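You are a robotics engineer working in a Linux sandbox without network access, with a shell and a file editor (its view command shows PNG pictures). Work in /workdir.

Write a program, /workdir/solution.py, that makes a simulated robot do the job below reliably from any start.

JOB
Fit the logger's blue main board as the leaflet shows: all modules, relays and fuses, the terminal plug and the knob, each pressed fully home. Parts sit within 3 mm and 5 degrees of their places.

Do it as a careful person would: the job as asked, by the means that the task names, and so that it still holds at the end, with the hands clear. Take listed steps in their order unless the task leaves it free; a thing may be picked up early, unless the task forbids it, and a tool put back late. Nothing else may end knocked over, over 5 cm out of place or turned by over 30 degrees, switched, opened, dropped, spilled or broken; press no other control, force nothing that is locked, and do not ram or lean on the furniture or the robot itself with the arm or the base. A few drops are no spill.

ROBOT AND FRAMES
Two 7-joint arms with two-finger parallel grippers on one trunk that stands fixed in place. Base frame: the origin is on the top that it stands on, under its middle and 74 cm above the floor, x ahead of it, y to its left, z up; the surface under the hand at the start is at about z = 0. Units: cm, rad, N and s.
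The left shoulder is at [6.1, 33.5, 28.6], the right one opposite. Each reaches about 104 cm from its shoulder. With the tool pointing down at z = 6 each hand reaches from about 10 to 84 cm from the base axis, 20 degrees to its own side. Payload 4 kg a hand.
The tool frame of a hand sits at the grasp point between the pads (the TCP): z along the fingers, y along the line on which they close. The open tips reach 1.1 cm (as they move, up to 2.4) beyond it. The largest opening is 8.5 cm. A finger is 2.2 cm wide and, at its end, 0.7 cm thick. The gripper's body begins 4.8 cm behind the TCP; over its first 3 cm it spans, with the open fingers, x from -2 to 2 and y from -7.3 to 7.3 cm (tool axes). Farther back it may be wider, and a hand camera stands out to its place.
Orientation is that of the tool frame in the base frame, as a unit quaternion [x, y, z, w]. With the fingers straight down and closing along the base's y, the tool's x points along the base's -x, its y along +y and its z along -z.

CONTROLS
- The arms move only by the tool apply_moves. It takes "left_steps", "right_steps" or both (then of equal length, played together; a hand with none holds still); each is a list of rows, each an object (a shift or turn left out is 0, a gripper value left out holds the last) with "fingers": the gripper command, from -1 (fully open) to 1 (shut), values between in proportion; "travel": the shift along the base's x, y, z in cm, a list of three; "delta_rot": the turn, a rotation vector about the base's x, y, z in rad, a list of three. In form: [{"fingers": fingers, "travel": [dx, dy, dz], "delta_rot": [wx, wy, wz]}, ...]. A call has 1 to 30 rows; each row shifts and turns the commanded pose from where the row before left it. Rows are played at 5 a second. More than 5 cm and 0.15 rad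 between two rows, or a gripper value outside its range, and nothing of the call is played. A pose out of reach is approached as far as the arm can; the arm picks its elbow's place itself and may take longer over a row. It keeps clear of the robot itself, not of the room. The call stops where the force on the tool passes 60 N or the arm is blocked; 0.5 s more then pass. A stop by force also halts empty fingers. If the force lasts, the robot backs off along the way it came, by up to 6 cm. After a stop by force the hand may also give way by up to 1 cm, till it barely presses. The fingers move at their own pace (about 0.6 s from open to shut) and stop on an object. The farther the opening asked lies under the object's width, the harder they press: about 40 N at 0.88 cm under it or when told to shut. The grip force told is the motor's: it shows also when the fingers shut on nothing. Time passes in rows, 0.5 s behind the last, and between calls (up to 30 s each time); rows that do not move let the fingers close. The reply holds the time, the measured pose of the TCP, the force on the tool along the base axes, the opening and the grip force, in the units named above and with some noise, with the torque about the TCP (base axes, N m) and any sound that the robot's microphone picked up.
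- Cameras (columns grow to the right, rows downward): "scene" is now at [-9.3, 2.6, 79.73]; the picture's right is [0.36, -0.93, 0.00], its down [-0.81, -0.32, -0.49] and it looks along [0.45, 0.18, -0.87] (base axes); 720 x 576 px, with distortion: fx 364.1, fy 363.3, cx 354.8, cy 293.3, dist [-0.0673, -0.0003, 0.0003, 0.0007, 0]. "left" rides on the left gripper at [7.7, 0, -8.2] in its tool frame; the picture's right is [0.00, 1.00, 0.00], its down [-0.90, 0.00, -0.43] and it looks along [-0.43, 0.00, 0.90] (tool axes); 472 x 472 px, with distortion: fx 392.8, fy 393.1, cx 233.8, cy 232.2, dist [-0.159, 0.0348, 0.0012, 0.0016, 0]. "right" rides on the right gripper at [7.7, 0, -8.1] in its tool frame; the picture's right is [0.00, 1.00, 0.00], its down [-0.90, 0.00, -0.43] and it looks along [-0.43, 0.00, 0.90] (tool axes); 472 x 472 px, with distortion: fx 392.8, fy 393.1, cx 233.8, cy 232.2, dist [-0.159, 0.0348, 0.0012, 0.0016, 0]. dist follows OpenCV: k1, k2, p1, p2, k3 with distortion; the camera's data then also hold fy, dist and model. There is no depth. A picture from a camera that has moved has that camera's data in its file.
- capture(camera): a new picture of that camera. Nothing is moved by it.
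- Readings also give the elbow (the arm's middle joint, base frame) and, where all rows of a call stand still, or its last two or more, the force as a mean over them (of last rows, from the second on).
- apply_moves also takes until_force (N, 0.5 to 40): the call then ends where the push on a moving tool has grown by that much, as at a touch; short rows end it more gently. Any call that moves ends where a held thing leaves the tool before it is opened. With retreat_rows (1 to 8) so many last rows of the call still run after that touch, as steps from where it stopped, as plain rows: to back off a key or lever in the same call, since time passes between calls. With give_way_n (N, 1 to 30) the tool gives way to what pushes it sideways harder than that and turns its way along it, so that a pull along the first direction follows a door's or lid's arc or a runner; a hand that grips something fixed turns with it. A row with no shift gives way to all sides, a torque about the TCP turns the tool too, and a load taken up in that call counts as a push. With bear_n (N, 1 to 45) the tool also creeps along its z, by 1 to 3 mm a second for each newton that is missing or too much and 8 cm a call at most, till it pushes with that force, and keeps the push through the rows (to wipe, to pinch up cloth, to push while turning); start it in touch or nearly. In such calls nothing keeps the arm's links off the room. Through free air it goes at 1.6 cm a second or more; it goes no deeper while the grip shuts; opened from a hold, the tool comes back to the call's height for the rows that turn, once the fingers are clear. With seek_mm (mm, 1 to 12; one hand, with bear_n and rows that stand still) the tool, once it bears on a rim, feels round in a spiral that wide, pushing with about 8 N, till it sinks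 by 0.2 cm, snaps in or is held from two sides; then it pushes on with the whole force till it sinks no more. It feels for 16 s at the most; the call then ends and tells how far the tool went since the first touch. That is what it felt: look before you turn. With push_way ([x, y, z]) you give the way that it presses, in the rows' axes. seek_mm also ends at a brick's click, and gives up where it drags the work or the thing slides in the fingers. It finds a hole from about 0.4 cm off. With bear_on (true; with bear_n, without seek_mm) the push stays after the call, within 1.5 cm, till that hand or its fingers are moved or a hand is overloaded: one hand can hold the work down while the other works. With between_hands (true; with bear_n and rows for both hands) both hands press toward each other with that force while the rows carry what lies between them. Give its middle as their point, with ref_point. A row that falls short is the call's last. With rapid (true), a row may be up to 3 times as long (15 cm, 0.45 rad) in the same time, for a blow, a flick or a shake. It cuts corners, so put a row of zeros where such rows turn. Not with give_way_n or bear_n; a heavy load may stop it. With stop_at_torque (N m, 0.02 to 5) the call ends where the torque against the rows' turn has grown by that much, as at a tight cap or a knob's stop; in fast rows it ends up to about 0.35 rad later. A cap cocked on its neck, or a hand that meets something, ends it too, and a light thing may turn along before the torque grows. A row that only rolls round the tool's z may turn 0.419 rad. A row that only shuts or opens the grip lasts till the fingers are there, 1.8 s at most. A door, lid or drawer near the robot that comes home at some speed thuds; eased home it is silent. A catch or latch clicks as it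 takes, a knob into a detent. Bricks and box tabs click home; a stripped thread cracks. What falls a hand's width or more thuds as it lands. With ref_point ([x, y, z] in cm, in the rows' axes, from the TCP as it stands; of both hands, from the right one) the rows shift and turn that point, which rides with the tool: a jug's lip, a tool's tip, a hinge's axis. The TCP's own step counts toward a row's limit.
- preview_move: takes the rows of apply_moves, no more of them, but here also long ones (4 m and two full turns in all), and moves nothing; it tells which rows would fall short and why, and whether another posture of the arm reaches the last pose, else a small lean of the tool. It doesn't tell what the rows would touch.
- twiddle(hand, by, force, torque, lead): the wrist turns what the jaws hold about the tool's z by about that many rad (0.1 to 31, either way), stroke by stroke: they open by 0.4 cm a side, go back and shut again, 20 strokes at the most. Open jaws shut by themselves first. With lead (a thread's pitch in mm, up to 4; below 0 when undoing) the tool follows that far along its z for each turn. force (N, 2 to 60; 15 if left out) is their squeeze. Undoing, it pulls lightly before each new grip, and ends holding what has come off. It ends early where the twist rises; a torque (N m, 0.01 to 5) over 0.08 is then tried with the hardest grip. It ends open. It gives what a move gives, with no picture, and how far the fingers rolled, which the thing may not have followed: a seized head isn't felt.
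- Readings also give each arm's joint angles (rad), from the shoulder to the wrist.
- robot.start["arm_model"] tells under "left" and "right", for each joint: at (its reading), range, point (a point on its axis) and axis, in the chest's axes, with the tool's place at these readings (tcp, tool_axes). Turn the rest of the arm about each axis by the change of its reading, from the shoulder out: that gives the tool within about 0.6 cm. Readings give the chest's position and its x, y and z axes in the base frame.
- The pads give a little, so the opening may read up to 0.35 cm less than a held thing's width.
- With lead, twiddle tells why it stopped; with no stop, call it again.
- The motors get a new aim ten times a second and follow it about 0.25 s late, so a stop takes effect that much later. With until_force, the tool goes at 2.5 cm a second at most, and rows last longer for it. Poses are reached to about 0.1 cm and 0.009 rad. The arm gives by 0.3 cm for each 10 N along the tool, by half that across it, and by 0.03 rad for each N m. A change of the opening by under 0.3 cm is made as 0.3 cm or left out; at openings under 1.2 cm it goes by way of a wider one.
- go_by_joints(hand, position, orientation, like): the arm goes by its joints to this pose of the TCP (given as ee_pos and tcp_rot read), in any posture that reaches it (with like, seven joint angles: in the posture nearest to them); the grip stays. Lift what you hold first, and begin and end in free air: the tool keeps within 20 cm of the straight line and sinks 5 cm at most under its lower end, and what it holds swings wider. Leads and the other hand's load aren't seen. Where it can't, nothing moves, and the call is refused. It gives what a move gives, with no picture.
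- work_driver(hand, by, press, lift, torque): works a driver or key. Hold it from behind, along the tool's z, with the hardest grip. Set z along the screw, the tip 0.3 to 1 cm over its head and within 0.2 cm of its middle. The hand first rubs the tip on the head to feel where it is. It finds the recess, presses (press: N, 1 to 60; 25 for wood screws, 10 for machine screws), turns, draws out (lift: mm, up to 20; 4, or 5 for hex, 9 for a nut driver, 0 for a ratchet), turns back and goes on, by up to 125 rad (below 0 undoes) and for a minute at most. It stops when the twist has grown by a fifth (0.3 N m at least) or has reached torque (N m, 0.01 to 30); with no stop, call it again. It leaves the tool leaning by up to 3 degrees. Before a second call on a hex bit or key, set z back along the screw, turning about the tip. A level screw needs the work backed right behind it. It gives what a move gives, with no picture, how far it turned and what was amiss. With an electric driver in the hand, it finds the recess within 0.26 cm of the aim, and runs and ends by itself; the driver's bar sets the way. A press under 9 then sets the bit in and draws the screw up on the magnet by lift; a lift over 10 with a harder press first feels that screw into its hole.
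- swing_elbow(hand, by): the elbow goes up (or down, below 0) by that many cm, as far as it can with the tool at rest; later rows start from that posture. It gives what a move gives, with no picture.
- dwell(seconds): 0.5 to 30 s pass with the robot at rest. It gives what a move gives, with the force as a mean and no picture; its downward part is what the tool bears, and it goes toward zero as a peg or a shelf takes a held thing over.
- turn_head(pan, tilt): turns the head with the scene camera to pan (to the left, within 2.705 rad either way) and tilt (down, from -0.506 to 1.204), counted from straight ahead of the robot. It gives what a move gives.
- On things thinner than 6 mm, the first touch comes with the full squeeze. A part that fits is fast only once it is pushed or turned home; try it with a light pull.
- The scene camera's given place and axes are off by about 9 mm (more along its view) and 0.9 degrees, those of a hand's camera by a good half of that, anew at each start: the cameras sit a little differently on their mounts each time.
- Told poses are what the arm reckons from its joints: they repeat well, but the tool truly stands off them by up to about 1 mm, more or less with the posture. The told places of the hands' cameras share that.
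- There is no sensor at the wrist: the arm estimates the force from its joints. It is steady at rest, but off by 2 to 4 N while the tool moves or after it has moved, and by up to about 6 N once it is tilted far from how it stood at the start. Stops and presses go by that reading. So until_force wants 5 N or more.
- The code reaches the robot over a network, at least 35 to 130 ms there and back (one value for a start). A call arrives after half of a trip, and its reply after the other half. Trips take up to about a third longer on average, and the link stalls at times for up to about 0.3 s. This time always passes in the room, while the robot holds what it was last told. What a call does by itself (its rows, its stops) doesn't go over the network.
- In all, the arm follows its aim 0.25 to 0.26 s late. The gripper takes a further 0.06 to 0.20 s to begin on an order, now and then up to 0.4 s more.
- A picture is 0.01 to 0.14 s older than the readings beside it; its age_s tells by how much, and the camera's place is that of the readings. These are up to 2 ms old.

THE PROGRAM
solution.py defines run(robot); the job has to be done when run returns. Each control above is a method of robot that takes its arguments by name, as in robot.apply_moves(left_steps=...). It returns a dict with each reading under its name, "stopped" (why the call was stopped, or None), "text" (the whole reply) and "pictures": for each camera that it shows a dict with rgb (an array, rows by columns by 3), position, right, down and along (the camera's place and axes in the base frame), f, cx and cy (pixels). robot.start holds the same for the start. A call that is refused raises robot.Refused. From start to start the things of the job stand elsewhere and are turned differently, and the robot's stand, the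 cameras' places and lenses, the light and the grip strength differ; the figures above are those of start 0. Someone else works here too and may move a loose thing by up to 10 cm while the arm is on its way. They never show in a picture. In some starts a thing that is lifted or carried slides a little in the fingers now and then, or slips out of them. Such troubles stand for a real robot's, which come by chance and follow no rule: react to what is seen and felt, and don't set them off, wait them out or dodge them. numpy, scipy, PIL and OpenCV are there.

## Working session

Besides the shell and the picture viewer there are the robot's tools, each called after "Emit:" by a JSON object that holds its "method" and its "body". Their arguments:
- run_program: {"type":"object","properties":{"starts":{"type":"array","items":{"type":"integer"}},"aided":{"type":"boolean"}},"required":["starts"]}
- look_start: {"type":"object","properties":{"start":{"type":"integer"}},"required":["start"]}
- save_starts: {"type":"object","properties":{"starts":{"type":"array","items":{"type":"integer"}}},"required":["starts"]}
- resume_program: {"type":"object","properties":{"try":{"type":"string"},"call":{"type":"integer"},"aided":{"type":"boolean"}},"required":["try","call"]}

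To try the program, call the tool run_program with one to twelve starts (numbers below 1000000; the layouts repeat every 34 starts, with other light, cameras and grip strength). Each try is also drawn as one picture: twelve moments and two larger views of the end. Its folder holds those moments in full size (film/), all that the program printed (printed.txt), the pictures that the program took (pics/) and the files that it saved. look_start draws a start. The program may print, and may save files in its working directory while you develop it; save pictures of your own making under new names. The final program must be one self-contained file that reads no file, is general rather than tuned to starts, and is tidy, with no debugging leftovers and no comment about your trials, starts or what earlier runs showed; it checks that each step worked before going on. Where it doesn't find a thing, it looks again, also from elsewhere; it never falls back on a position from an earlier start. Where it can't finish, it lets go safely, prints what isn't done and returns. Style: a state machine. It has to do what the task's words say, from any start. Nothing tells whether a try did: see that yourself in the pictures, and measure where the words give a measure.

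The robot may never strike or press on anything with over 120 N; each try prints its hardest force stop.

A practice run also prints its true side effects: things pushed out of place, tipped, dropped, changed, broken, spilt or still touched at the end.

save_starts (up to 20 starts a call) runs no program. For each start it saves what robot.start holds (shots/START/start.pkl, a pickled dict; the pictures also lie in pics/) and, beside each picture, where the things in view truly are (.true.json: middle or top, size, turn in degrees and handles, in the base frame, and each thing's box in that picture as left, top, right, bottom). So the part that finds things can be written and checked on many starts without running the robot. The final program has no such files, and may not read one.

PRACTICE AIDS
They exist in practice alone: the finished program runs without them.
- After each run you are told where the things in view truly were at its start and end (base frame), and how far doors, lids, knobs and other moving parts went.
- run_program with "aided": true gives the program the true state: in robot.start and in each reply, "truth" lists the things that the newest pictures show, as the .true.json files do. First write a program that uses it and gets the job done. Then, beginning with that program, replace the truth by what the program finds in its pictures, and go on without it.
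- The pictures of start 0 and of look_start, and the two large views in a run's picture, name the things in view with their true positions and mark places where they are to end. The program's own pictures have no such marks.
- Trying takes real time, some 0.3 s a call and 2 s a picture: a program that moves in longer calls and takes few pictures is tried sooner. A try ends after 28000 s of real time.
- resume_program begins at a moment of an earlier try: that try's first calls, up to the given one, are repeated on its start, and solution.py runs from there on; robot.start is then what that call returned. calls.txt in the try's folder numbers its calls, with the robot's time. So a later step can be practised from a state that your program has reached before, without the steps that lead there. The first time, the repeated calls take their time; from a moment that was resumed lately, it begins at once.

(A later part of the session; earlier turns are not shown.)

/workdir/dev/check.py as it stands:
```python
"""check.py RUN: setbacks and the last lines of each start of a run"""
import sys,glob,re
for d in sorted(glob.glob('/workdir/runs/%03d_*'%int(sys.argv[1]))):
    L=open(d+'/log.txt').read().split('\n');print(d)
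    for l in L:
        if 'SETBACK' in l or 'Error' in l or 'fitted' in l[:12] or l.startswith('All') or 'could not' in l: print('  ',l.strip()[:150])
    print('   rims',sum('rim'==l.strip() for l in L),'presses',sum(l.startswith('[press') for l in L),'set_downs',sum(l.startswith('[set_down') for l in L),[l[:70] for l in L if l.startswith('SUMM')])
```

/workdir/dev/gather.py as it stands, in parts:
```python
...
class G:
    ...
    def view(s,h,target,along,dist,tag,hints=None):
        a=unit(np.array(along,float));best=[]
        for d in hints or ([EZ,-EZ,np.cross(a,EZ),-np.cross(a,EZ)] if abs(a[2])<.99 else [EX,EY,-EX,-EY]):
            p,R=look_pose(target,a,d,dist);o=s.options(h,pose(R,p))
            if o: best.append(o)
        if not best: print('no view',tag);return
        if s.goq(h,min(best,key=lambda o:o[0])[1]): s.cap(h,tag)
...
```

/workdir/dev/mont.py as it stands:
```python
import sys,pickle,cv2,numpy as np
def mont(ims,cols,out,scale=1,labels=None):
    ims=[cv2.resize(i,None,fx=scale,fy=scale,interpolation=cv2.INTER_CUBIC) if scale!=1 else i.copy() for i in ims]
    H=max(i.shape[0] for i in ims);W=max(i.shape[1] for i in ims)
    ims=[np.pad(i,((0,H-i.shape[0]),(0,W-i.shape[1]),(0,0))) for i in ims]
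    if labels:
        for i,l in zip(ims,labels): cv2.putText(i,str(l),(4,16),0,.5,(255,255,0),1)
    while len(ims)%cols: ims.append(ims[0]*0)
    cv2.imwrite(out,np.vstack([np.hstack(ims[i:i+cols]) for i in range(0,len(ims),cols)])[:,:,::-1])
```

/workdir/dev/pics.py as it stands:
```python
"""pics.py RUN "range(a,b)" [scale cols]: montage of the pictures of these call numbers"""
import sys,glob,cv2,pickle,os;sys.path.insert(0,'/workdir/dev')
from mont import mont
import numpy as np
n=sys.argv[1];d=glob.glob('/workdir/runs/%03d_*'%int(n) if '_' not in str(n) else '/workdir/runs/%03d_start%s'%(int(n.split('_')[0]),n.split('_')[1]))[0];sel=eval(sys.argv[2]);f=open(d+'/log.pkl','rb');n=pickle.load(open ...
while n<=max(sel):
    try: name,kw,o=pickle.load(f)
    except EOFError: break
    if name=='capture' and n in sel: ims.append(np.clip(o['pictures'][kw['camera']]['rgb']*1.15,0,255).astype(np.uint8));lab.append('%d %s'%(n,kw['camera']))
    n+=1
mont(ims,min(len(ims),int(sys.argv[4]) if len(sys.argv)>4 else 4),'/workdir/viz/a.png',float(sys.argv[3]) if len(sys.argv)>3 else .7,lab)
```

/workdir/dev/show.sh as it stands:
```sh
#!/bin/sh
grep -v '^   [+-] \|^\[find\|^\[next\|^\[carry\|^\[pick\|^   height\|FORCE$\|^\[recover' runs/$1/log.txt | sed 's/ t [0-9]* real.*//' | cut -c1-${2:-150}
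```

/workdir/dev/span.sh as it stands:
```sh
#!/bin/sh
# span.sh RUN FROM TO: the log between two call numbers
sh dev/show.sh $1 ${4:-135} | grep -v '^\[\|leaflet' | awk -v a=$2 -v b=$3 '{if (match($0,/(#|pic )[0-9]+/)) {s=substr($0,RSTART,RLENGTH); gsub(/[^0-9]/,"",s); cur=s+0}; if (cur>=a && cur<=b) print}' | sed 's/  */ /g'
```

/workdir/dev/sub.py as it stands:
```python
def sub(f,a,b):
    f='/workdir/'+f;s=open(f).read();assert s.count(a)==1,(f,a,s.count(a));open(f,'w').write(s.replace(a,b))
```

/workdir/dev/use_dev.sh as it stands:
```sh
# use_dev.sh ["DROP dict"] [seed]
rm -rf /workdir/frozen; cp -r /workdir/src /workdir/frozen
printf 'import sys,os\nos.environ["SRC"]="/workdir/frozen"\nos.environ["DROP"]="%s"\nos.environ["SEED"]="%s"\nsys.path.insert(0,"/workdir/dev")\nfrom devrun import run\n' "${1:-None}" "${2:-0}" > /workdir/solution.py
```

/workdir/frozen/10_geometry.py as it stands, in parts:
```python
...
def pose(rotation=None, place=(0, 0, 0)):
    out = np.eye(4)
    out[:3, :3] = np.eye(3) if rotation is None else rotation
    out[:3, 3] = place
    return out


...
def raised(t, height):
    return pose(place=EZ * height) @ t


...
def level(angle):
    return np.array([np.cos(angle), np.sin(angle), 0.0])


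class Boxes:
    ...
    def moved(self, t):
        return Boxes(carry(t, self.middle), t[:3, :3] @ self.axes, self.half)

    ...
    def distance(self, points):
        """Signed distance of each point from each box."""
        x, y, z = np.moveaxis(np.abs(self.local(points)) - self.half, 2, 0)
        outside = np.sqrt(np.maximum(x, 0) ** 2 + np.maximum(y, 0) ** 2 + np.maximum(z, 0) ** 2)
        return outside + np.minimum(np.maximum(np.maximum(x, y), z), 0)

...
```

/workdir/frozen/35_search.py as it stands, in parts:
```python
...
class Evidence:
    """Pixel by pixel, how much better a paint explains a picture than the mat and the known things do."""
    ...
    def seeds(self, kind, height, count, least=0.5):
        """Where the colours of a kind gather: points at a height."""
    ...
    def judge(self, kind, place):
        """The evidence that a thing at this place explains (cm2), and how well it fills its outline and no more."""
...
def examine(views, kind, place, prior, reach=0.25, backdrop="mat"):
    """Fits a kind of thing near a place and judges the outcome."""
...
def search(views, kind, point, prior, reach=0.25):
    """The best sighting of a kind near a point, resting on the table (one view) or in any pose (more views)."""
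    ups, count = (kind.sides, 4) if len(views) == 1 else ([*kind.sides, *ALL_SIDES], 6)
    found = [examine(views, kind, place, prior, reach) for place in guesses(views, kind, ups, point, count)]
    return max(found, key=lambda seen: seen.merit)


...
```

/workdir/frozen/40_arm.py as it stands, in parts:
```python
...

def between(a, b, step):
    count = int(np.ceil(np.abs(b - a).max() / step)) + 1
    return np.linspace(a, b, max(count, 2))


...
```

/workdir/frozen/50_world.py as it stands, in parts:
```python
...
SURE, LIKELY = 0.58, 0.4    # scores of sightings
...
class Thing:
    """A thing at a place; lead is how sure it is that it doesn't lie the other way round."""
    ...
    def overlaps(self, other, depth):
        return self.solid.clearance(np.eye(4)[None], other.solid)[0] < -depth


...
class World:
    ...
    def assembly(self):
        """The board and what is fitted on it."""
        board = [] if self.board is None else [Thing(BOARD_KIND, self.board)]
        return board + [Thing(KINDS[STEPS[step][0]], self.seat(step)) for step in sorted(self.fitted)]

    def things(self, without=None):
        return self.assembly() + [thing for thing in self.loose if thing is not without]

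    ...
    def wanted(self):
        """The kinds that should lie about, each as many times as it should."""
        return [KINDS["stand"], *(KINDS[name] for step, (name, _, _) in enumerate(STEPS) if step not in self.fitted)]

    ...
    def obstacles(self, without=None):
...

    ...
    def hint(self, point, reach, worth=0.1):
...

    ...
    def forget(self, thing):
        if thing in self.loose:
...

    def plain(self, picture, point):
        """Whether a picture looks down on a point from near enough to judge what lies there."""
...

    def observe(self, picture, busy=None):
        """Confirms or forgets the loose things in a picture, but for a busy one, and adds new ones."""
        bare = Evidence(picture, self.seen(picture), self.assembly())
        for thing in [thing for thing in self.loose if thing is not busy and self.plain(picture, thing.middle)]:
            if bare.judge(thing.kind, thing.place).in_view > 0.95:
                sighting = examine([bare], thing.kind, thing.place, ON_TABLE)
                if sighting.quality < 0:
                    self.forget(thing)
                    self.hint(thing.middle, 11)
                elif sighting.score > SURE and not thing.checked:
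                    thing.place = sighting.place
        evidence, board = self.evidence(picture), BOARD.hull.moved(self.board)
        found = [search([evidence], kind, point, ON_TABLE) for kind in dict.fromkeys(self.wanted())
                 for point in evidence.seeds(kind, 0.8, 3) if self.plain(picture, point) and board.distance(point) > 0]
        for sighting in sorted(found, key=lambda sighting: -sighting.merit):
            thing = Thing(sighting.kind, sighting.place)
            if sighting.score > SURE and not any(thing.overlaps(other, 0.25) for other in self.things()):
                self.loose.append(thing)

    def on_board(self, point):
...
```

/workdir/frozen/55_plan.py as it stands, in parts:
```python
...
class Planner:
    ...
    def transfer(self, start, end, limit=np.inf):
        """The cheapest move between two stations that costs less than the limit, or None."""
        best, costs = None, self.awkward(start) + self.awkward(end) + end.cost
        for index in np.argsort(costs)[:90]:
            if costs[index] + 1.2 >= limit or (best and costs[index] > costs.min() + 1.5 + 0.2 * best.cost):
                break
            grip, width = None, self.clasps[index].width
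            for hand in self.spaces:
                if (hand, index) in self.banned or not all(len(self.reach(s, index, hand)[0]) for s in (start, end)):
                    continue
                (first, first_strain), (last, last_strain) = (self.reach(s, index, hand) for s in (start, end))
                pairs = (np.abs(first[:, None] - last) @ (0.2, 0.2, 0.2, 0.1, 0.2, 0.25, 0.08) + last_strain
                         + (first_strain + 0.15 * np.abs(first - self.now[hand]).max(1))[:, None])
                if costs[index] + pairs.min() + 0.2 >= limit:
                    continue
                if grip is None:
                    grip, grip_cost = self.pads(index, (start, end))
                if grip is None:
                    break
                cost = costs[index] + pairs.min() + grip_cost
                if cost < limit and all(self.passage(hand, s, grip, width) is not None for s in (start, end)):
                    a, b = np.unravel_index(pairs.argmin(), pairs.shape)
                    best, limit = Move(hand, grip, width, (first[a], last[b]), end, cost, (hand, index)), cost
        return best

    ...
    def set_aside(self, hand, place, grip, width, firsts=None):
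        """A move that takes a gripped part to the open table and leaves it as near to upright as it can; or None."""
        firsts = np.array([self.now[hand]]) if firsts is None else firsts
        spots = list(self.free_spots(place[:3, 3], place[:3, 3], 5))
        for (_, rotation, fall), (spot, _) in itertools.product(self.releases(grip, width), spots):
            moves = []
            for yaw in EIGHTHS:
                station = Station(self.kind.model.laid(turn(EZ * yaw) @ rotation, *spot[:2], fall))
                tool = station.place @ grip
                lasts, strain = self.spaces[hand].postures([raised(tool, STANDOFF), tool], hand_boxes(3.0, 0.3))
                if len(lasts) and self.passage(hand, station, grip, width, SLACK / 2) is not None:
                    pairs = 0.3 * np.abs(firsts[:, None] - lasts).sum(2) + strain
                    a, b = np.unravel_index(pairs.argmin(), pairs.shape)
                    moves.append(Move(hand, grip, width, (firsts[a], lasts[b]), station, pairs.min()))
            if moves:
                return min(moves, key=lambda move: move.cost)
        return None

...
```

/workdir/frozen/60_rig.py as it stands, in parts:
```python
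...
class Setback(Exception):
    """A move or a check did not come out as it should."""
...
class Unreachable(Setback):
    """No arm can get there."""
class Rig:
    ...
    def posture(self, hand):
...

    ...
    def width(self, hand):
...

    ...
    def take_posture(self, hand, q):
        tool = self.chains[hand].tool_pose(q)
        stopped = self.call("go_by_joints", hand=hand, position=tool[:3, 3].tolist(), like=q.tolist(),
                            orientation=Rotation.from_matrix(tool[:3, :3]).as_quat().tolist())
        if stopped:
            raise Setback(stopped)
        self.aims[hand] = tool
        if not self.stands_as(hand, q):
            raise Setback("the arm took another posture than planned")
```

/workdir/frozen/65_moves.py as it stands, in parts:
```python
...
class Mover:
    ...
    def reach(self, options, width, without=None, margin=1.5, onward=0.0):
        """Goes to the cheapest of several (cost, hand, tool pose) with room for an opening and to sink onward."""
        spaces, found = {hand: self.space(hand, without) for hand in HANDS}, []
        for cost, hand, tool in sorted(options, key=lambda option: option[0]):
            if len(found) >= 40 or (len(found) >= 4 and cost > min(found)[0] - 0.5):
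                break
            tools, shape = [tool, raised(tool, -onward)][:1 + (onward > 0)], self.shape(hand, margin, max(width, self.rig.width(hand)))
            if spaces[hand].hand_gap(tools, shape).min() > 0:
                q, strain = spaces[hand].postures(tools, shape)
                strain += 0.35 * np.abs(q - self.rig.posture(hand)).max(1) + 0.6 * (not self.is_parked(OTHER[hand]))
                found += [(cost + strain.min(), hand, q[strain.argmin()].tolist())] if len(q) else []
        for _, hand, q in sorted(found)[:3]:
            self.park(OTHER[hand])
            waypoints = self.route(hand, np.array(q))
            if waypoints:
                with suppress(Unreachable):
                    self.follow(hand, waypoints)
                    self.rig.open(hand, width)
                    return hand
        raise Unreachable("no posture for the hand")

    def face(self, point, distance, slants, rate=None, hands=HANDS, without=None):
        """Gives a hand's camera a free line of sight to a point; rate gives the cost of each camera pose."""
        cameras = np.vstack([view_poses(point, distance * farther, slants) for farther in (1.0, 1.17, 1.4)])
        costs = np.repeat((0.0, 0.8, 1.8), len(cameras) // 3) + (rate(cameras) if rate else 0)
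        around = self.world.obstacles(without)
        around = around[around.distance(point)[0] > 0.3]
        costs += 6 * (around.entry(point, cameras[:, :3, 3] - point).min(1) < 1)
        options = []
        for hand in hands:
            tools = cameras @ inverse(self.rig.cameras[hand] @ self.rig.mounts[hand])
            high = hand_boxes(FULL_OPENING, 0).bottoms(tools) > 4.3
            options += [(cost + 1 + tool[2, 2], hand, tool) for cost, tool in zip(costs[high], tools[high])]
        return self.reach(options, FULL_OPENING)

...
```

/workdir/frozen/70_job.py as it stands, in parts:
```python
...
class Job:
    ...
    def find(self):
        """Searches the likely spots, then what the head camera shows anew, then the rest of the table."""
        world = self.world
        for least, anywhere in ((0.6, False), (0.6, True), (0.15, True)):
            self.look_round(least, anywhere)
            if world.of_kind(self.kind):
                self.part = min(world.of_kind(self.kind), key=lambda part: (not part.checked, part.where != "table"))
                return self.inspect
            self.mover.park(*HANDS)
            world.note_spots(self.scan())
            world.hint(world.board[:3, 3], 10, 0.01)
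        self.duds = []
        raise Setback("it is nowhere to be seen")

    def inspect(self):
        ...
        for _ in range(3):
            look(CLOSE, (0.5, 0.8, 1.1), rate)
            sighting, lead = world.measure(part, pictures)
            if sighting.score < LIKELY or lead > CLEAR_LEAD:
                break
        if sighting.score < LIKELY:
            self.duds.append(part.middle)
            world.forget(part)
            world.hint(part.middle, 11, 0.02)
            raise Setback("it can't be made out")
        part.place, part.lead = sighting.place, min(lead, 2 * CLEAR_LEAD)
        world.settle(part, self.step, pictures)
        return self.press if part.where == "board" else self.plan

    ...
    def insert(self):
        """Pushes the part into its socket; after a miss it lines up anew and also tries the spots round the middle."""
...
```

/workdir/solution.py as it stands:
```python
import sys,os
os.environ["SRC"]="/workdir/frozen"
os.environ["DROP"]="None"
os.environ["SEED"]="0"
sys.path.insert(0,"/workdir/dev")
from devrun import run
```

```bash
cd /workdir; export OMP_NUM_THREADS=1 OPENBLAS_NUM_THREADS=1
python3 - <<'E'
import sys;sys.path.insert(0,'dev')
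from sub import sub
sub('src/50_world.py','''        """Confirms or forgets the loose things in a picture, but for a busy one, and adds new ones."""
        bare = Evidence(picture, self.seen(picture), self.assembly())
        for thing in [thing for thing in self.loose if thing is not busy and self.plain(picture, thing.middle)]:
            if bare.judge(thing.kind, thing.place).in_view > 0.95:
                sighting = examine([bare], thing.kind, thing.place, ON_TABLE)
                if sighting.quality < 0:
                    self.forget(thing)
                    self.hint(thing.middle, 11)
                elif sighting.score > SURE and not thing.checked:
                    thing.place = sighting.place
        evidence, board = self.evidence(picture), BOARD.hull.moved(self.board)
        found = [search([evidence], kind, point, ON_TABLE) for kind in dict.fromkeys(self.wanted())
                 for point in evidence.seeds(kind, 0.8, 3) if self.plain(picture, point) and board.distance(point) > 0]
        for sighting in sorted(found, key=lambda sighting: -sighting.merit):
            thing = Thing(sighting.kind, sighting.place)
            if sighting.score > SURE and not any(thing.overlaps(other, 0.25) for other in self.things()):
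                self.loose.append(thing)
''','''        """Checks the loose things in a picture, but for a busy one, and adds new ones, which may oust doubted ones."""
        seen, board = self.seen(picture), BOARD.hull.moved(self.board)
        doubted = self.recheck(Evidence(picture, seen, self.assembly()), busy)
        evidence = Evidence(picture, seen, [thing for thing in self.things() if thing not in doubted])
        found = [search([evidence], kind, point, ON_TABLE) for kind in dict.fromkeys(self.wanted())
                 for point in evidence.seeds(kind, 0.8, 3) if self.plain(picture, point) and board.distance(point) > 0]
        for sighting in sorted(found, key=lambda sighting: -sighting.merit):
            thing = Thing(sighting.kind, sighting.place)
            rivals = [other for other in self.things() if thing.overlaps(other, 0.25)]
            if sighting.score > SURE and all(rival in doubted for rival in rivals):
                self.loose = [other for other in self.loose if other not in rivals] + [thing]
''')
sub('src/50_world.py','''    def observe(self, picture, busy=None):
''','''    def recheck(self, view, busy):
        """Forgets the loose things that are gone from a view and corrects the others; returns the doubted ones."""
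        doubted = []
        for thing in [thing for thing in self.loose if thing is not busy and self.plain(view.picture, thing.middle)]:
            if view.judge(thing.kind, thing.place).in_view > 0.95:
                sighting = examine([view], thing.kind, thing.place, ON_TABLE)
                if sighting.quality < 0 and sighting.fit.support < 0.45:
                    self.forget(thing)
                    self.hint(thing.middle, 11)
                elif sighting.score > SURE and not thing.checked:
                    thing.place = sighting.place
                elif sighting.score < LIKELY and not thing.checked:
                    doubted.append(thing)
        return doubted

    def observe(self, picture, busy=None):
''')
sub('src/70_job.py','''            world.hint(world.board[:3, 3], 10, 0.01)
''','''            world.hint(world.board[:3, 3], 10, 0.01)
            for thing in world.loose:
                world.hint(thing.middle, 3, 0.03)
''')
sub('src/70_job.py','''            world.hint(part.middle, 11, 0.02)
''','''            world.hint(part.middle, 11, 0.02)
            world.observe(pictures[-1])
''')
sub('src/60_rig.py','raise Setback("the arm took another posture than planned")','raise Unreachable("the arm took another posture than planned")')
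sub('src/40_arm.py','''def between(a, b, step):
''','''def effort(a, b):
    """The cost of going from postures to others."""
    return np.abs(a - b) @ (0.2, 0.2, 0.2, 0.1, 0.2, 0.25, 0.08)


def between(a, b, step):
''')
sub('src/55_plan.py','''                pairs = (np.abs(first[:, None] - last) @ (0.2, 0.2, 0.2, 0.1, 0.2, 0.25, 0.08) + last_strain
                         + (first_strain + 0.15 * np.abs(first - self.now[hand]).max(1))[:, None])
''','''                first_cost = first_strain + 0.4 * effort(first, self.now[hand])
                pairs = first_cost[:, None] + effort(first[:, None], last) + last_strain
''')
sub('src/55_plan.py','pairs = 0.3 * np.abs(firsts[:, None] - lasts).sum(2) + strain','pairs = 1.7 * effort(firsts[:, None], lasts) + strain')
sub('src/65_moves.py','''            tools, shape = [tool, raised(tool, -onward)][:1 + (onward > 0)], self.shape(hand, margin, max(width, self.rig.width(hand)))
''','''            tools = [tool, raised(tool, -onward)] if onward else [tool]
            shape = self.shape(hand, margin, max(width, self.rig.width(hand)))
''')
sub('src/65_moves.py','strain += 0.35 * np.abs(q - self.rig.posture(hand)).max(1) + 0.6','strain += effort(q, self.rig.posture(hand)) + 0.6')
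sub('src/65_moves.py','''        """Gives a hand's camera a free line of sight to a point; rate gives the cost of each camera pose."""
''','''        """Gives a hand's camera a free line of sight to a point; rate gives the cost of each camera pose.

        The side that is liked best changes with the time, so that a second look is not spoilt by the same glare.
        """
''')
sub('src/65_moves.py','''        around = self.world.obstacles(without)
''','''        costs += 0.8 * cameras[:, :3, 2] @ level(self.rig.reply["time"])
        around = self.world.obstacles(without)
''')
E
cd dev; (time python3 t_plan.py "range(0,34,3)") 2>&1 | cut -c1-220 | tail -20
```

```text
0 [array([-0.6,  0.1,  0.8]), array([0.6, 0.3, 0.8])] disp L0>0b:1.8 | cont L0>0b:1.7 | driv L0>0b:1.7 | shun R20l>20lt:3.5 L5l>5lb:2.1 | rela L60h>30lb:6.0 | rela R30l>60ht:7.2 L5l>5lb:1.6 | red  L3h>3ht_:3.8 L48h>40lb:
3 [array([-0.4,  0.1,  0.5]), array([-0.6,  0.1,  0.8])] disp R0>0b:2.1 | cont R0>0b:2.0 | driv L0>0b:1.8 | shun L5l>5lb:2.8 | rela R45l>45ht:4.3 R15l>15lb:2.4 | rela L25l>65ht:5.8 R5l>5lb:2.0 | red  R3h>3ht_:3.9 R58h>30
6 [array([-0.4,  0.1,  0.8]), array([-0.6,  0.1,  0.8])] disp R10l>10lb:3.8 | cont R5h>5hb:2.5 | driv R0>0b:2.0 | shun R0>0b:1.8 | rela T2.8[89>90 f0.0] L50h>40lt:5.0 R5l>5lb:1.6 (9s) | rela L40l>50ht:4.6 L0>0b:1.9 | red
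9 [array([-0.6,  0.1,  0.8]), array([0.2, 0.3, 0.8])] disp L25h>25hb:4.7 | cont R0>0b:3.0 | driv L0>0b:1.8 | shun R0>0b:2.3 | rela R50h>40lb:5.7 | rela R0>0t_:2.4 L55h>35lb:6.0 | red  L2>2t_:4.3 L48h>40lb:7.5 (8s) | blue
12 [array([-0.6,  0.1,  0.8]), array([-0.6,  0.1,  0.8])] disp L0>0b:1.5 | cont R0>0b:2.5 | driv L0>0b:2.1 | shun R5l>5lb:2.1 | rela R35l>55ht:4.7 R0>0b:1.6 | rela R20l>20lt_:3.1 R60h>30lb:6.7 | red  L36l>22lt_:5.5 R53h>
15 [array([0. , 0.1, 0.8]), array([-0.6,  0.1,  0.8])] disp L0>0b:2.0 | cont L0>0b:2.2 | driv L5l>5lb:3.1 | shun R15l>15lb:3.1 | rela R55h>35lb:5.6 | rela R35l>55ht:5.1 L0>0b:2.5 | red  R7l>7lt_:4.4 L43l>45hb:7.1 (10s) |
18 [array([-0.4,  0.1,  0.5]), array([-0.6,  0.1,  0.8])] disp R0>0b:2.0 | cont R10h>10hb:3.4 | driv L5l>5lb:2.9 | shun R0>0b:2.0 | rela L35l>55ht:5.5 L0>0b:2.1 | rela R60h>30lb:6.0 | red  L58h>30lb:7.8 (6s) | blue L8l>8
21 [array([0. , 0.1, 0.8]), array([-0.6,  0.1,  0.8])] disp R0>0b:1.9 | cont L0>0b:1.9 | shun R5l>5lb:2.4 | rela R40l>50ht:5.2 R10l>10lb:1.6 | rela R65h>25lb:6.9 | red  L48h>40lb:7.1 | blue R58h>30lb:6.7 | plug R30l>30lt
24 [array([-0.6,  0.1,  0.5]), array([-0.6,  0.1,  0.8])] cont R0>0b:2.7 | driv R10l>10lb:2.9 | shun R10l>10lb:2.4 | rela R40h>50lb:6.2 | rela L0>0t_:3.1 R45l>45hb:5.6 | red  L2>2t_:3.4 R48h>40lb:7.6 (15s) | blue R2>2t_:
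27 [array([-0.6,  0.1,  0.8]), array([-0.2,  0.1,  0.8])] disp R0>0b:2.6 | cont R15l>15lb:4.6 | driv R0>0b:1.8 | shun L0>0b:2.1 | rela R40l>50ht:4.5 R5l>5lb:1.7 | rela L25l>65ht:6.2 L0>0b:1.8 | red  L22l>22lt_:4.6 R58h>3
30 [array([-0.4,  0.1,  0.8]), array([-0.6,  0.1,  0.8])] disp R0>0b:2.0 | cont R10l>10lb:3.5 | shun R5l>5lb:2.0 | rela R40h>50lt:4.7 R0>0b:1.5 | rela R30l>30lt_:4.5 R55h>35lb:5.7 | red  R3l>3lt_:4.0 R58h>30lb:7.7 (17s) 
33 [array([-0.2,  0.1,  0.8]), array([-0.6,  0.1,  0.8])] disp L0>0b:1.8 | cont R25l>25lb:5.0 | driv L15l>15lb:3.2 | shun R10l>10lb:2.8 | rela R65h>25lb:7.5 | rela R10l>10lt_:3.7 L55h>35lb:5.9 | red  L58h>30lb:7.4 (5s) |

real	5m5.423s
user	5m4.866s
sys	0m0.328s
```

```bash
cd /workdir; sh dev/use_dev.sh "dict(board=1,steps=[0,2,4,6,9],each=1)" 1
```

```text
(no output)
```

Emit:
{"method": "run_program", "body": {"starts": [6], "aided": true}}

```text
start 6: the program ran to its end; ended at 2371 s after 1137 calls; force stops 0; side effects: none; picture: runs/024_start6/film.png
truly, at the start (base frame, cm): blue main board middle [21.2, -1.6, 2.1], turned 97.0 degrees; display module middle [4.9, 20.1, 0.9], turned 9.0 degrees; controller module middle [24.5, 24.7, 0.9], turned -166.0 degrees; red driver module middle [34.2, -42.3, 1.4], turned 93.0 degrees; purple shunt module middle [33.9, -6.2, 1.0], turned -127.0 degrees; orange relay middle [18.1, -41.9, 1.1], turned -141.0 degrees; orange relay middle [27.0, -26.8, 1.1], turned -146.0 degrees; red blade fuse middle [37.1, 18.8, 0.2], turned -173.0 degrees; blue blade fuse middle [19.8, 35.9, 0.2], turned 52.0 degrees; green terminal plug middle [14.5, -20.0, 0.8], turned -13.0 degrees; silver knob middle [41.5, -23.2, 0.9], turned 116.0 degrees; logger leaflet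 middle [56.1, 3.5, 13.3], turned -84.0 degrees; fuse stand middle [27.5, 31.5, 0.6], turned -90.0 degrees
truly, at the end (base frame, cm): blue main board middle [21.2, -1.6, 2.1], turned 97.0 degrees; display module middle [18.1, -8.2, 3.0], turned 97.0 degrees; controller module middle [23.3, -7.9, 2.9], turned 97.0 degrees; red driver module middle [17.2, -0.6, 3.4], turned 97.0 degrees; purple shunt module middle [22.5, -0.6, 3.0], turned 96.0 degrees; orange relay middle [16.1, 5.1, 4.0], turned 98.0 degrees; orange relay middle [20.5, 5.6, 4.0], turned 97.0 degrees; red blade fuse middle [27.6, -9.5, 3.3], turned 95.0 degrees; blue blade fuse middle [27.1, -5.5, 3.2], turned -81.0 degrees; green terminal plug middle [26.3, -0.1, 3.2], turned 97.0 degrees; silver knob middle [24.6, 6.5, 3.9], turned 86.0 degrees
All parts are fitted.SUMMARY calls 1137 pics 1135 t 2371 real 1231 (robot 913) fitted 10 setbacks 0:carry:ped for practice x1; 2:carry:ped for practice x1; 3:verify: no way there; n x1; 4:carry:ped for practice x1; 4:carry:t of the fingers x1; 4:pick: part as planned x1; 5:inspect:an't be made out x2; 5:carry:t of the fingers x1; 6:carry:ped for practice x1; 9:carry:ped for practice x1;
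```

```bash
cd /workdir; python3 dev/check.py 24; sh dev/show.sh 024_start6 130 | grep -v 'sight_board\|rel \[\|^   held\|watched\|^\[\|leaflet\|confirm\|heard snap\|gripped' | sed 's/  */ /g' | head -150
```

```text
/workdir/runs/024_start6
   !! SETBACK in carry step 0 #126: dropped for practice
   !! SETBACK in carry step 2 #253: dropped for practice
   !! SETBACK in verify step 3 #375: go_by_joints was refused: it found no way there; nothing moved
   !! SETBACK in carry step 4 #458: dropped for practice
   !! SETBACK in carry step 4 #515: it has slipped out of the fingers
   !! SETBACK in pick step 4 #577: the fingers did not close on the part as planned
   !! SETBACK in inspect step 5 #645: it can't be made out
   !! SETBACK in carry step 5 #733: it has slipped out of the fingers
   !! SETBACK in inspect step 5 #749: it can't be made out
   !! SETBACK in carry step 6 #864: dropped for practice
   !! SETBACK in carry step 9 #1089: dropped for practice
   All parts are fitted.
   rims 0 presses 1 set_downs 6 []
 board ('(21.75 -1.22 0.00 y96.6 t0.0)', 'g876.7 q0.84 s0.65 n1123 sc0.75', ' TRUE d[0.55 0.38 0.05] y97 t0')
 board ('(21.72 -1.25 0.00 y96.5 t0.0)', 'g884.3 q0.85 s0.67 n1158 sc0.76', ' TRUE d[0.52 0.35 0.05] y97 t0')
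 calib sup 0.83 [ 0.01 -0.03 0.2 0.41 -0.29 -0.18] (20.64 -1.15 0.00 y96.8 t0.0)
 calib sup 0.82 [ 0.36 0.32 0.41 0.41 -0.08 -0.54] (21.09 -1.57 0.00 y97.2 t0.0)
 calib sup 0.73 [ 0.35 0.33 0.4 0.41 -0.04 -0.39] (21.10 -1.56 0.00 y97.1 t0.0)
 calib sup 0.87 [ 0.35 0.34 0.39 0.43 -0.05 -0.3 ] (21.09 -1.55 0.00 y97.0 t0.0)
 calib sup 0.84 [ 0.03 -0.12 0.58 -0.16 -0.01 0.02] (21.17 -1.71 0.00 y96.9 t0.0)
 calib sup 0.85 [ 0.06 0.13 0.73 -0.16 -0.16 0.22] (20.99 -1.47 0.00 y96.7 t0.0)
 calib sup 0.70 [ 0.06 0.11 0.71 -0.14 -0.14 0.15] (20.97 -1.50 0.00 y96.8 t0.0)
 calib sup 0.89 [ 0.06 0.09 0.68 -0.13 -0.14 0.08] (21.00 -1.53 0.01 y96.8 t0.0)
 calib sup 0.82 [ 0.13 -0.62 1.42 -1.09 0.01 -0.33] (21.00 -1.53 0.01 y96.8 t0.0)
 measure display (4.80 20.13 -0.03 y8.8 t0.6) g97.7 q0.67 s0.77 n922 sc0.72 lead 6.00 TRUE d[-0.09 0.02 0. ] y9 t0 pic 110
 settle table (4.81 20.12 -0.02 y8.8 t0.0) TRUE d[-0.09 0.02 0.01] y9 t0
 plan right w7.08 10l>10l board (17.96 -8.14 2.01 y96.8 t0.0) cost 3.5
 #120 shut w 7.07 F [1.7, -0.7, 3.8]
 ** DROP at (17.89 1.00 6.89 y68.7 t5.7)
 !! SETBACK in carry step 0 #126: dropped for practice
 changes [[18.5, 1.6, 2.7]] pic 130
 measure display (18.70 1.64 1.93 y75.8 t0.9) g82.0 q0.56 s0.58 n723 sc0.57 lead 5.92 TRUE d[-0.11 0.04 -0.14] y76 t0 pic 138
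 settle propped (18.70 1.64 1.93 y75.8 t0.9) TRUE d[-0.11 0.04 -0.14] y76 t0
 plan left w2.36 1>0 board (17.96 -8.14 2.01 y96.8 t0.0) cost 1.5
 #148 shut w 2.39 F [1.4, 1.3, 6.8]
 changes [[18.5, 1.6, 2.7]] pic 179
 measure controller (24.45 24.71 -0.15 y-165.7 t0.3) g57.9 q0.56 s0.80 n748 sc0.68 lead 21.58 TRUE d[-0.05 0.01 -0.17] y-166 t0
 settle table (24.48 24.70 -0.05 y-165.6 t0.0) TRUE d[-0.02 0. -0.08] y-166 t0
 plan right w1.70 5h>5h board (23.17 -7.92 2.01 y96.8 t0.0) cost 2.5
 #200 shut w 1.71 F [-1.0, 1.3, 1.7]
 measure driver (34.06 -42.26 0.03 y92.1 t1.7) g47.2 q0.66 s0.64 n853 sc0.65 lead 8.33 TRUE d[-0.1 0.05 -0.03] y93 t0 pic 237
 settle table (34.11 -42.25 0.02 y92.2 t0.0) TRUE d[-0.09 0.05 -0.04] y93 t0
 plan right w2.00 0>0 board (17.06 -0.59 2.01 y96.8 t0.0) cost 2.0
 #247 shut w 2.01 F [-1.5, 0.1, -0.2]
 ** DROP at (24.44 -5.67 7.76 y95.8 t0.1)
 !! SETBACK in carry step 2 #253: dropped for practice
 changes [[42.4, -4.5, 0.8]] pic 256
 measure driver (42.42 -5.70 1.87 y92.3 t98.9) g20.5 q0.56 s0.52 n572 sc0.54 lead 8.35 TRUE d[-0.05 -0. -0.04] y101 t100 pic 2
 settle table (42.40 -5.69 1.94 y101.2 t100.2) TRUE d[-0.05 0. -0. ] y101 t100
 plan right w3.34 5l>5l table (38.00 -16.32 1.94 y90.0 t100.2) cost 5.0
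 #281 shut w 3.34 F [-1.7, -0.8, 1.0]
 measure driver (38.07 -16.30 1.91 y89.2 t98.8) g37.2 q0.67 s0.61 n490 sc0.64 lead 9.82 TRUE d[-0.13 0.03 0. ] y90 t100 pic 2
 settle table (38.07 -16.29 1.93 y90.3 t100.2) TRUE d[-0.13 0.03 -0. ] y90 t100
 plan right w2.00 60h>40l board (17.06 -0.59 2.01 y96.8 t0.0) cost 6.3
 #306 shut w 2.01 F [-1.7, -2.1, 0.4]
 measure shunt (34.08 -6.20 -0.04 y-140.1 t0.4) g38.5 q0.85 s0.80 n412 sc0.82 lead 6.08 TRUE d[-0.12 -0. -0.07] y-140 t0 pic 3
 settle table (34.08 -6.20 -0.01 y-140.2 t0.0) TRUE d[-0.12 0. -0.04] y-140 t0
 plan right w2.20 0>0 board (22.29 -0.57 2.01 y96.8 t0.0) cost 1.7
 #351 shut w 2.20 F [-2.6, 0.7, 2.1]
 !! SETBACK in verify step 3 #375: go_by_joints was refused: it found no way there; nothing moved
 measure shunt (22.28 -0.56 2.02 y96.3 t3.0) g38.0 q0.73 s0.52 n266 sc0.63 lead 4.97 TRUE d[-0.17 0.05 -0.11] y96 t3 pic 386
 settle board (22.28 -0.56 2.02 y96.3 t3.0) TRUE d[-0.17 0.05 -0.11] y96 t3
 #389 shut w 0.00 F [0.2, -0.7, 1.0]
 measure relay (27.98 -28.35 1.04 y-146.5 t89.7) g61.6 q0.91 s0.74 n354 sc0.83 lead 4.36 TRUE d[-0.09 0.07 -0.05] y-146 t90 pic
 settle table (27.97 -28.34 1.06 y-146.5 t90.0) TRUE d[-0.1 0.08 -0.04] y-146 t90
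 plan left w2.78 40l>50h table (28.00 -23.00 0.00 y45.0 t0.0) cost 4.7
 #424 shut w 2.81 F [0.9, -0.9, 0.2]
 measure relay (27.37 -22.41 -0.12 y44.7 t2.0) g53.4 q0.83 s0.69 n386 sc0.76 lead 6.93 TRUE d[-0.11 0.03 -0.18] y45 t0 pic 443
 settle table (27.42 -22.42 -0.02 y44.7 t0.0) TRUE d[-0.08 0.08 -0.08] y45 t0
 plan left w2.78 0>0 board (15.97 5.12 2.01 y96.8 t0.0) cost 2.0
 #453 shut w 2.81 F [0.9, -0.6, 2.8]
 ** DROP at (17.78 0.40 8.73 y89.1 t0.2)
 !! SETBACK in carry step 4 #458: dropped for practice
 changes [[22.9, 3.3, 2.7]] pic 461
 measure relay (19.21 -43.32 1.12 y-140.5 t91.7) g53.9 q0.71 s0.69 n382 sc0.70 lead 2.03 TRUE d[-0.12 0.07 -0.04] y-141 t90 pic
 settle table (19.20 -43.30 1.08 y-141.0 t90.0) TRUE d[-0.12 0.1 -0.02] y-141 t90
 plan None
 tumble right w2.78 rough 0 30h>30h (26.00 -44.94 1.08 y180.0 t90.0) fall 0.0 lands 90
 #482 shut w 2.81 F [-2.0, 0.1, 4.0]
 measure relay (25.96 -44.97 1.09 y-180.0 t90.1) g59.4 q0.83 s0.69 n354 sc0.76 lead 3.91 TRUE d[-0.14 0.07 -0.02] y180 t90 pic 
 settle table (25.96 -44.96 1.08 y-179.8 t90.0) TRUE d[-0.14 0.07 -0.02] y180 t90
 plan left w2.78 50h>40l table (28.00 -23.00 0.00 y0.0 t0.0) cost 4.8
 #510 shut w 2.81 F [1.2, -0.5, 3.5]
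 #515 go_by_joints STOP stopped (left hand): the held thing left the tool; the commanded pose is now the measured one
 !! SETBACK in carry step 4 #515: it has slipped out of the fingers
 changes [[23.0, -26.2, 0.8], [22.9, 3.3, 2.7]] pic 519
 measure relay (25.17 -25.61 1.37 y-161.1 t90.8) g56.1 q0.78 s0.73 n388 sc0.76 lead 1.08 TRUE d[-0.15 0.02 -0.06] y-165 t90 pic
 settle table (25.16 -25.61 1.38 y-124.3 t90.0) TRUE d[-0.16 0.02 -0.02] y-165 t90
 plan left w2.16 0>0 table (28.00 -21.06 1.39 y90.0 t90.0) cost 3.2
 #542 shut w 2.20 F [1.1, -0.1, 2.7]
 measure relay (27.97 -21.27 1.31 y87.9 t86.4) g54.5 q0.82 s0.59 n332 sc0.71 lead 4.71 TRUE d[-0.1 -0.1 0.03] y-93 t90 pic 56
 settle table (27.96 -21.28 1.41 y123.0 t90.0) TRUE d[-0.1 -0.12 0.01] y-93 t90
 plan right w2.16 60h>30l board (15.97 5.12 2.01 y96.8 t0.0) cost 6.3
 #575 shut w 2.20 F [-1.8, 2.5, 2.1]
 !! SETBACK in pick step 4 #577: the fingers did not close on the part as planned
 changes [[23.0, -26.2, 0.8], [22.9, 3.3, 2.7]] pic 583
 measure relay (27.80 -21.06 1.38 y-109.1 t90.4) g50.8 q0.85 s0.74 n313 sc0.79 lead 4.86 TRUE d[-0.15 0.01 -0.04] y-92 t90 pic 
 settle table (27.79 -21.07 1.38 y-108.1 t90.0) TRUE d[-0.15 -0.01 -0.02] y-92 t90
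 plan right w2.16 65h>25l board (15.97 5.12 2.01 y96.8 t0.0) cost 6.5
 #602 shut w 2.20 F [-2.8, 0.9, 2.8]
 measure relay (43.94 -21.94 7.77 y179.4 t165.7) g-17.5 q-0.67 s0.13 n46 sc-0.42 lead -0.00 TRUE d[ 20.7 -25.26 2.4 ] y-167 t
 !! SETBACK in inspect step 5 #645: it can't be made out
 measure relay (23.29 1.13 3.71 y-166.9 t102.1) g60.6 q0.67 s0.70 n402 sc0.69 lead 1.46 TRUE d[-0.13 0.07 -0.2 ] y-167 t103 pic
 settle propped (23.29 1.13 3.71 y-166.9 t102.1) TRUE d[-0.13 0.07 -0.2 ] y-167 t103
 plan None
 tumble right w2.83 rough 1 20l>69h (28.31 -23.32 0.36 y-136.0 t13.4) fall 0.2 lands 0
 #728 shut w 2.81 F [-3.0, 0.8, 0.4]
 #733 go_by_joints STOP stopped (right hand): the held thing left the tool; the commanded pose is now the measured one
 !! SETBACK in carry step 5 #733: it has slipped out of the fingers
 changes [[22.9, 3.3, 2.7], [20.8, -22.5, 0.8], [18.1, -0.9, 2.7]] pic 737
 measure relay (16.69 2.08 2.99 y-175.9 t152.4) g-15.7 q-0.54 s0.15 n79 sc-0.29 lead 1.19 TRUE d[-0.27 -2.77 -2.72] y98 t1 pic 7
 !! SETBACK in inspect step 5 #749: it can't be made out
 changes [[22.9, 3.3, 2.7], [20.8, -22.5, 0.8], [18.1, -0.9, 2.7]] pic 753
 measure relay (22.85 -21.53 1.38 y19.5 t91.3) g51.0 q0.73 s0.73 n420 sc0.73 lead 1.06 TRUE d[-0.17 0.01 -0.06] y13 t90 pic 765
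 settle table (22.83 -21.53 1.38 y93.9 t90.0) TRUE d[-0.18 -0. -0.02] y13 t90
 plan left w2.16 0>0 table (27.37 -24.37 1.39 y135.0 t90.0) cost 3.1
 #776 shut w 2.20 F [0.3, 0.2, 1.6]
 measure relay (27.33 -24.45 1.28 y-72.6 t90.7) g52.5 q0.79 s0.66 n345 sc0.73 lead 3.06 TRUE d[-0.05 0.01 -0.15] y-43 t90 pic 7
 settle table (27.36 -24.43 1.39 y-168.2 t90.0) TRUE d[-0.03 0.02 -0.01] y-43 t90
 plan left w2.16 50h>40l board (20.34 5.64 2.01 y96.8 t0.0) cost 5.8
 #806 shut w 2.20 F [0.9, -0.5, -0.4]
 measure red fuse (37.12 17.90 0.06 y-173.2 t86.9) g16.7 q0.94 s0.92 n316 sc0.93 lead inf TRUE d[-0.1 0.04 -0.08] y-173 t88 pi
 settle table (37.09 17.89 0.17 y-173.0 t88.4) TRUE d[-0.12 0.03 -0. ] y-173 t88
 plan left w1.80 58h>30l board (27.38 -9.43 2.11 y-83.2 t0.0) cost 7.8
 #857 shut w 1.86 F [0.7, 1.3, 0.9]
 ** DROP at (26.63 -9.66 8.23 y-83.4 t0.9)
 !! SETBACK in carry step 6 #864: dropped for practice
 changes [[25.5, -9.7, 2.7]] pic 868
 measure red fuse (26.56 -9.46 1.89 y-83.3 t53.3) g15.7 q0.77 s0.84 n275 sc0.80 lead inf TRUE d[-0.19 0.05 -0.14] y-83 t52 pic 
 settle propped (26.56 -9.46 1.89 y-83.3 t53.3) TRUE d[-0.19 0.05 -0.14] y-83 t52
 plan left w1.80 23h>30l board (27.38 -9.43 2.11 y96.8 t0.0) cost 4.8
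 #893 shut w 1.82 F [2.2, 0.0, -1.5]
 changes [[25.4, -9.7, 2.7]] pic 917
 measure blue fuse (18.96 36.49 0.06 y51.0 t88.3) g15.5 q0.94 s0.84 n272 sc0.89 lead inf TRUE d[-0.1 -0. -0.11] y52 t88 pic 9
 settle table (18.96 36.52 0.18 y52.9 t88.4) TRUE d[-0.08 0.04 0.01] y52 t88
 plan left w1.80 48h>40l board (26.91 -5.46 2.11 y-83.2 t0.0) cost 6.8
 #937 shut w 1.94 F [0.6, 0.1, 2.2]
 measure plug (14.62 -18.97 0.63 y-11.8 t88.7) g17.8 q0.52 s0.53 n234 sc0.52 lead 2.41 TRUE d[-0.11 -0.09 -0.14] y-13 t90 pic 98
 settle table (14.65 -18.89 0.73 y-13.3 t90.0) TRUE d[-0.11 -0. -0.07] y-13 t90
 plan left w2.39 5h>5h table (27.19 -22.19 0.74 y45.0 t90.0) cost 3.3
 #991 shut w 2.39 F [1.8, -0.6, 2.2]
 measure plug (27.13 -22.15 0.60 y45.8 t89.7) g32.7 q0.95 s0.61 n252 sc0.78 lead 5.32 TRUE d[-0.05 0.05 -0.2 ] y45 t90 pic 1008
 settle table (27.08 -22.04 0.73 y43.5 t90.0) TRUE d[-0.13 0.13 -0.07] y45 t90
 plan right w2.39 60h>30l board (26.17 -0.11 2.01 y96.8 t0.0) cost 6.5
 #1023 shut w 2.39 F [-1.0, 1.6, 1.7]
 measure knob (41.36 -23.16 -0.04 y36.9 t0.4) g16.2 q0.64 s0.50 n135 sc0.57 lead 1.26 TRUE d[-0.14 0.03 -0.1 ] y116 t0 pic 1075
 settle table (41.35 -23.14 -0.00 y94.8 t0.0) TRUE d[-0.15 0.06 -0.05] y116 t0
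 plan right w2.02 0>0 board (24.47 6.54 3.01 y96.8 t0.0) cost 1.7
 #1084 shut w 2.01 F [-0.9, -0.7, 1.1]
 ** DROP at (27.72 3.88 8.70 y96.8 t0.4)
 !! SETBACK in carry step 9 #1089: dropped for practice
 changes [[34.8, 4.7, 0.8]] pic 1092
 measure knob (34.72 4.72 -0.16 y0.8 t0.3) g16.6 q0.65 s0.44 n102 sc0.54 lead 1.14 TRUE d[ 0.03 0.02 -0.21] y112 t0 pic 1101
 settle table (34.57 4.70 0.00 y122.4 t0.0) TRUE d[-0.13 0. -0.05] y112 t0
 plan left w2.02 0>0 board (24.47 6.54 3.01 y96.8 t0.0) cost 1.4
 #1110 shut w 2.01 F [1.0, -0.1, -0.7]
All parts are fitted.
```

```bash
cd /workdir; export OMP_NUM_THREADS=1 OPENBLAS_NUM_THREADS=1; sh dev/span.sh 024_start6 560 640 150; python3 dev/pics.py 24_6 "[572,577,599,604]" 1 4; sh dev/span.sh 024_start6 365 376 150
```

```text
 measure relay (27.97 -21.27 1.31 y87.9 t86.4) g54.5 q0.82 s0.59 n332 sc0.71 lead 4.71 TRUE d[-0.1 -0.1 0.03] y-93 t90 pic 564
 settle table (27.96 -21.28 1.41 y123.0 t90.0) TRUE d[-0.1 -0.12 0.01] y-93 t90
 plan right w2.16 60h>30l board (15.97 5.12 2.01 y96.8 t0.0) cost 6.3
 confirm True (27.86 -21.33 1.44 y122.9 t90.0) TRUE d[-0.17 -0.17 0.04] y-93 t90 pic 571
 #575 shut w 2.20 F [-1.8, 2.5, 2.1]
 gripped [-0.02 -0.07 -0.02 0.03 0.02 -0.08] sup 0.21 n 25 marks 41 pic 576 TRUE d[-0.13 -0.29 0.04] y-168/-176 t90/90
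 !! SETBACK in pick step 4 #577: the fingers did not close on the part as planned
 changes [[23.0, -26.2, 0.8], [22.9, 3.3, 2.7]] pic 583
 measure relay (27.80 -21.06 1.38 y-109.1 t90.4) g50.8 q0.85 s0.74 n313 sc0.79 lead 4.86 TRUE d[-0.15 0.01 -0.04] y-92 t90 pic 593
 settle table (27.79 -21.07 1.38 y-108.1 t90.0) TRUE d[-0.15 -0.01 -0.02] y-92 t90
 plan right w2.16 65h>25l board (15.97 5.12 2.01 y96.8 t0.0) cost 6.5
 confirm True (27.77 -21.01 1.42 y-102.6 t90.0) TRUE d[-0.16 0.06 0.02] y-92 t90 pic 598
 #602 shut w 2.20 F [-2.8, 0.9, 2.8]
 gripped [-0. -0.1 0. -0.6 -0.03 0.59] sup 0.75 n 83 marks 111 pic 603 TRUE d[-0.17 0.06 0.01] y-175/2 t90/90
 held [ 0.1 -0.02 -0.09 0.16 0.54 -0.09] sup 0.90 n 100 pic 611 TRUE d[-0.18 0.01 0.02] y97/96 t0/1
 sight_board [-0.1 -0.05 0.05 -0.11 -0.05 0.06] sup 0.57 n 654
 sight_board [-0. -0.11 -0.08 -0.34 -0.35 0.07] sup 0.65 n 1065
 watched [-0.06 -0.01 0.13 0.06 0.94 0.15] sup 0.86 n 215 pic 612 TRUE d[-0.17 -0.11 -0.07] y97/96 t0/2
 #613 rel [-0.03 0.03 1.46 -0.12 -0.22 -0.33] F [-1.3, -0.8, -0.1] w 2.2 10N
 held [-0.02 0.04 -0.02 -0.09 0.08 0.04] sup 0.87 n 96 pic 614 TRUE d[-0.17 -0.04 -0.03] y97/97 t1/0
 sight_board None sup 0.13 n 88
 sight_board [-0. -0.1 -0.08 -0.36 -0.32 0.06] sup 0.66 n 1038
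 watched [ 0.01 0. -0.02 0.05 -0.32 -0.01] sup 0.85 n 249 pic 615 TRUE d[-0.17 -0.12 -0.01] y97/97 t1/0
 #616 rel [ 0.03 -0.05 1.09 -0.17 0.01 -0.34] F [-0.5, -0.6, 0.3] w 2.2 7N
 #617 heard snap
 #617 rel [ 0.07 -0.01 0.01 -0.17 0.01 -0.34] F [-1.9, -0.7, 1.7] w 2.2 20N
 sight_board [-0.05 -0.13 0.01 -0.04 -0.2 0.26] sup 0.67 n 549
 held [-0.01 0.02 -0.01 0.05 -0.01 -0.07] sup 0.64 n 65 pic 365 TRUE d[-0.09 0.03 -0.13] y96/97 t5/0
 sight_board [ 0. 0.04 -0.02 -0.16 -0.46 -0.04] sup 0.64 n 512
 sight_board [-0.05 -0.08 -0.03 -0.21 -0.13 0.18] sup 0.81 n 1079
 watched [-0.07 -0.01 0.06 0.04 -1.48 0.18] sup 0.77 n 169 pic 366 TRUE d[-0.17 0.03 -0.19] y96/97 t5/2
 #367 rel [ 0.05 -0.05 1.11 0.13 -0.11 -0.11] F [-1.3, -0.6, 1.6] w 2.2 7N
 #368 rel [-0.01 -0.07 0.02 -0.2 0.02 -0.11] F [-0.9, 0.4, 2.8] w 2.2 20N
 held [ 0.01 -0. 0. 0.05 -0.01 -0.08] sup 0.78 n 67 pic 369 TRUE d[-0.18 -0. -0.11] y96/97 t3/1
 sight_board [-0. 0.04 -0.01 -0.08 -0.48 -0.04] sup 0.63 n 375
 sight_board [-0.05 -0.08 -0.02 -0.22 -0.14 0.2 ] sup 0.81 n 976
 watched [ 0.01 -0.03 -0.01 0.03 -0.13 0.06] sup 0.89 n 157 pic 370 TRUE d[-0.17 0.03 -0.11] y96/97 t3/1
 #371 heard snap
 #371 rel [ 0.02 -0.08 0. -0.14 -0.05 -0.08] F [-1.1, -0.7, 2.9] w 2.2 28N
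 !! SETBACK in verify step 3 #375: go_by_joints was refused: it found no way there; nothing moved
 sight_board [-0.03 -0.1 -0.01 -0.08 -0.19 0.29] sup 0.78 n 1078
 sight_board [-0.03 -0.11 -0.05 -0.16 -0.14 0.09] sup 0.69 n 1020Traceback (most recent call last):
  File "/workdir/dev/pics.py", line 11, in <module>
    mont(ims,min(len(ims),int(sys.argv[4]) if len(sys.argv)>4 else 4),'/workdir/viz/a.png',float(sys.argv[3]) if len(sys.argv)>3 else .7,lab)
    ~~~~^^^^^^^^^^^^^^^^^^^^^^^^^^^^^^^^^^^^^^^^^^^^^^^^^^^^^^^^^^^^^^^^^^^^^^^^^^^^^^^^^^^^^^^^^^^^^^^^^^^^^^^^^^^^^^^^^^^^^^^^^^^^^^^^^^^^^
  File "/workdir/dev/mont.py", line 4, in mont
    H=max(i.shape[0] for i in ims);W=max(i.shape[1] for i in ims)
ValueError: max() iterable argument is empty
```

View /workdir/viz/a.png

```text
The path /workdir/viz/a.png does not exist. Please provide a valid path.
```

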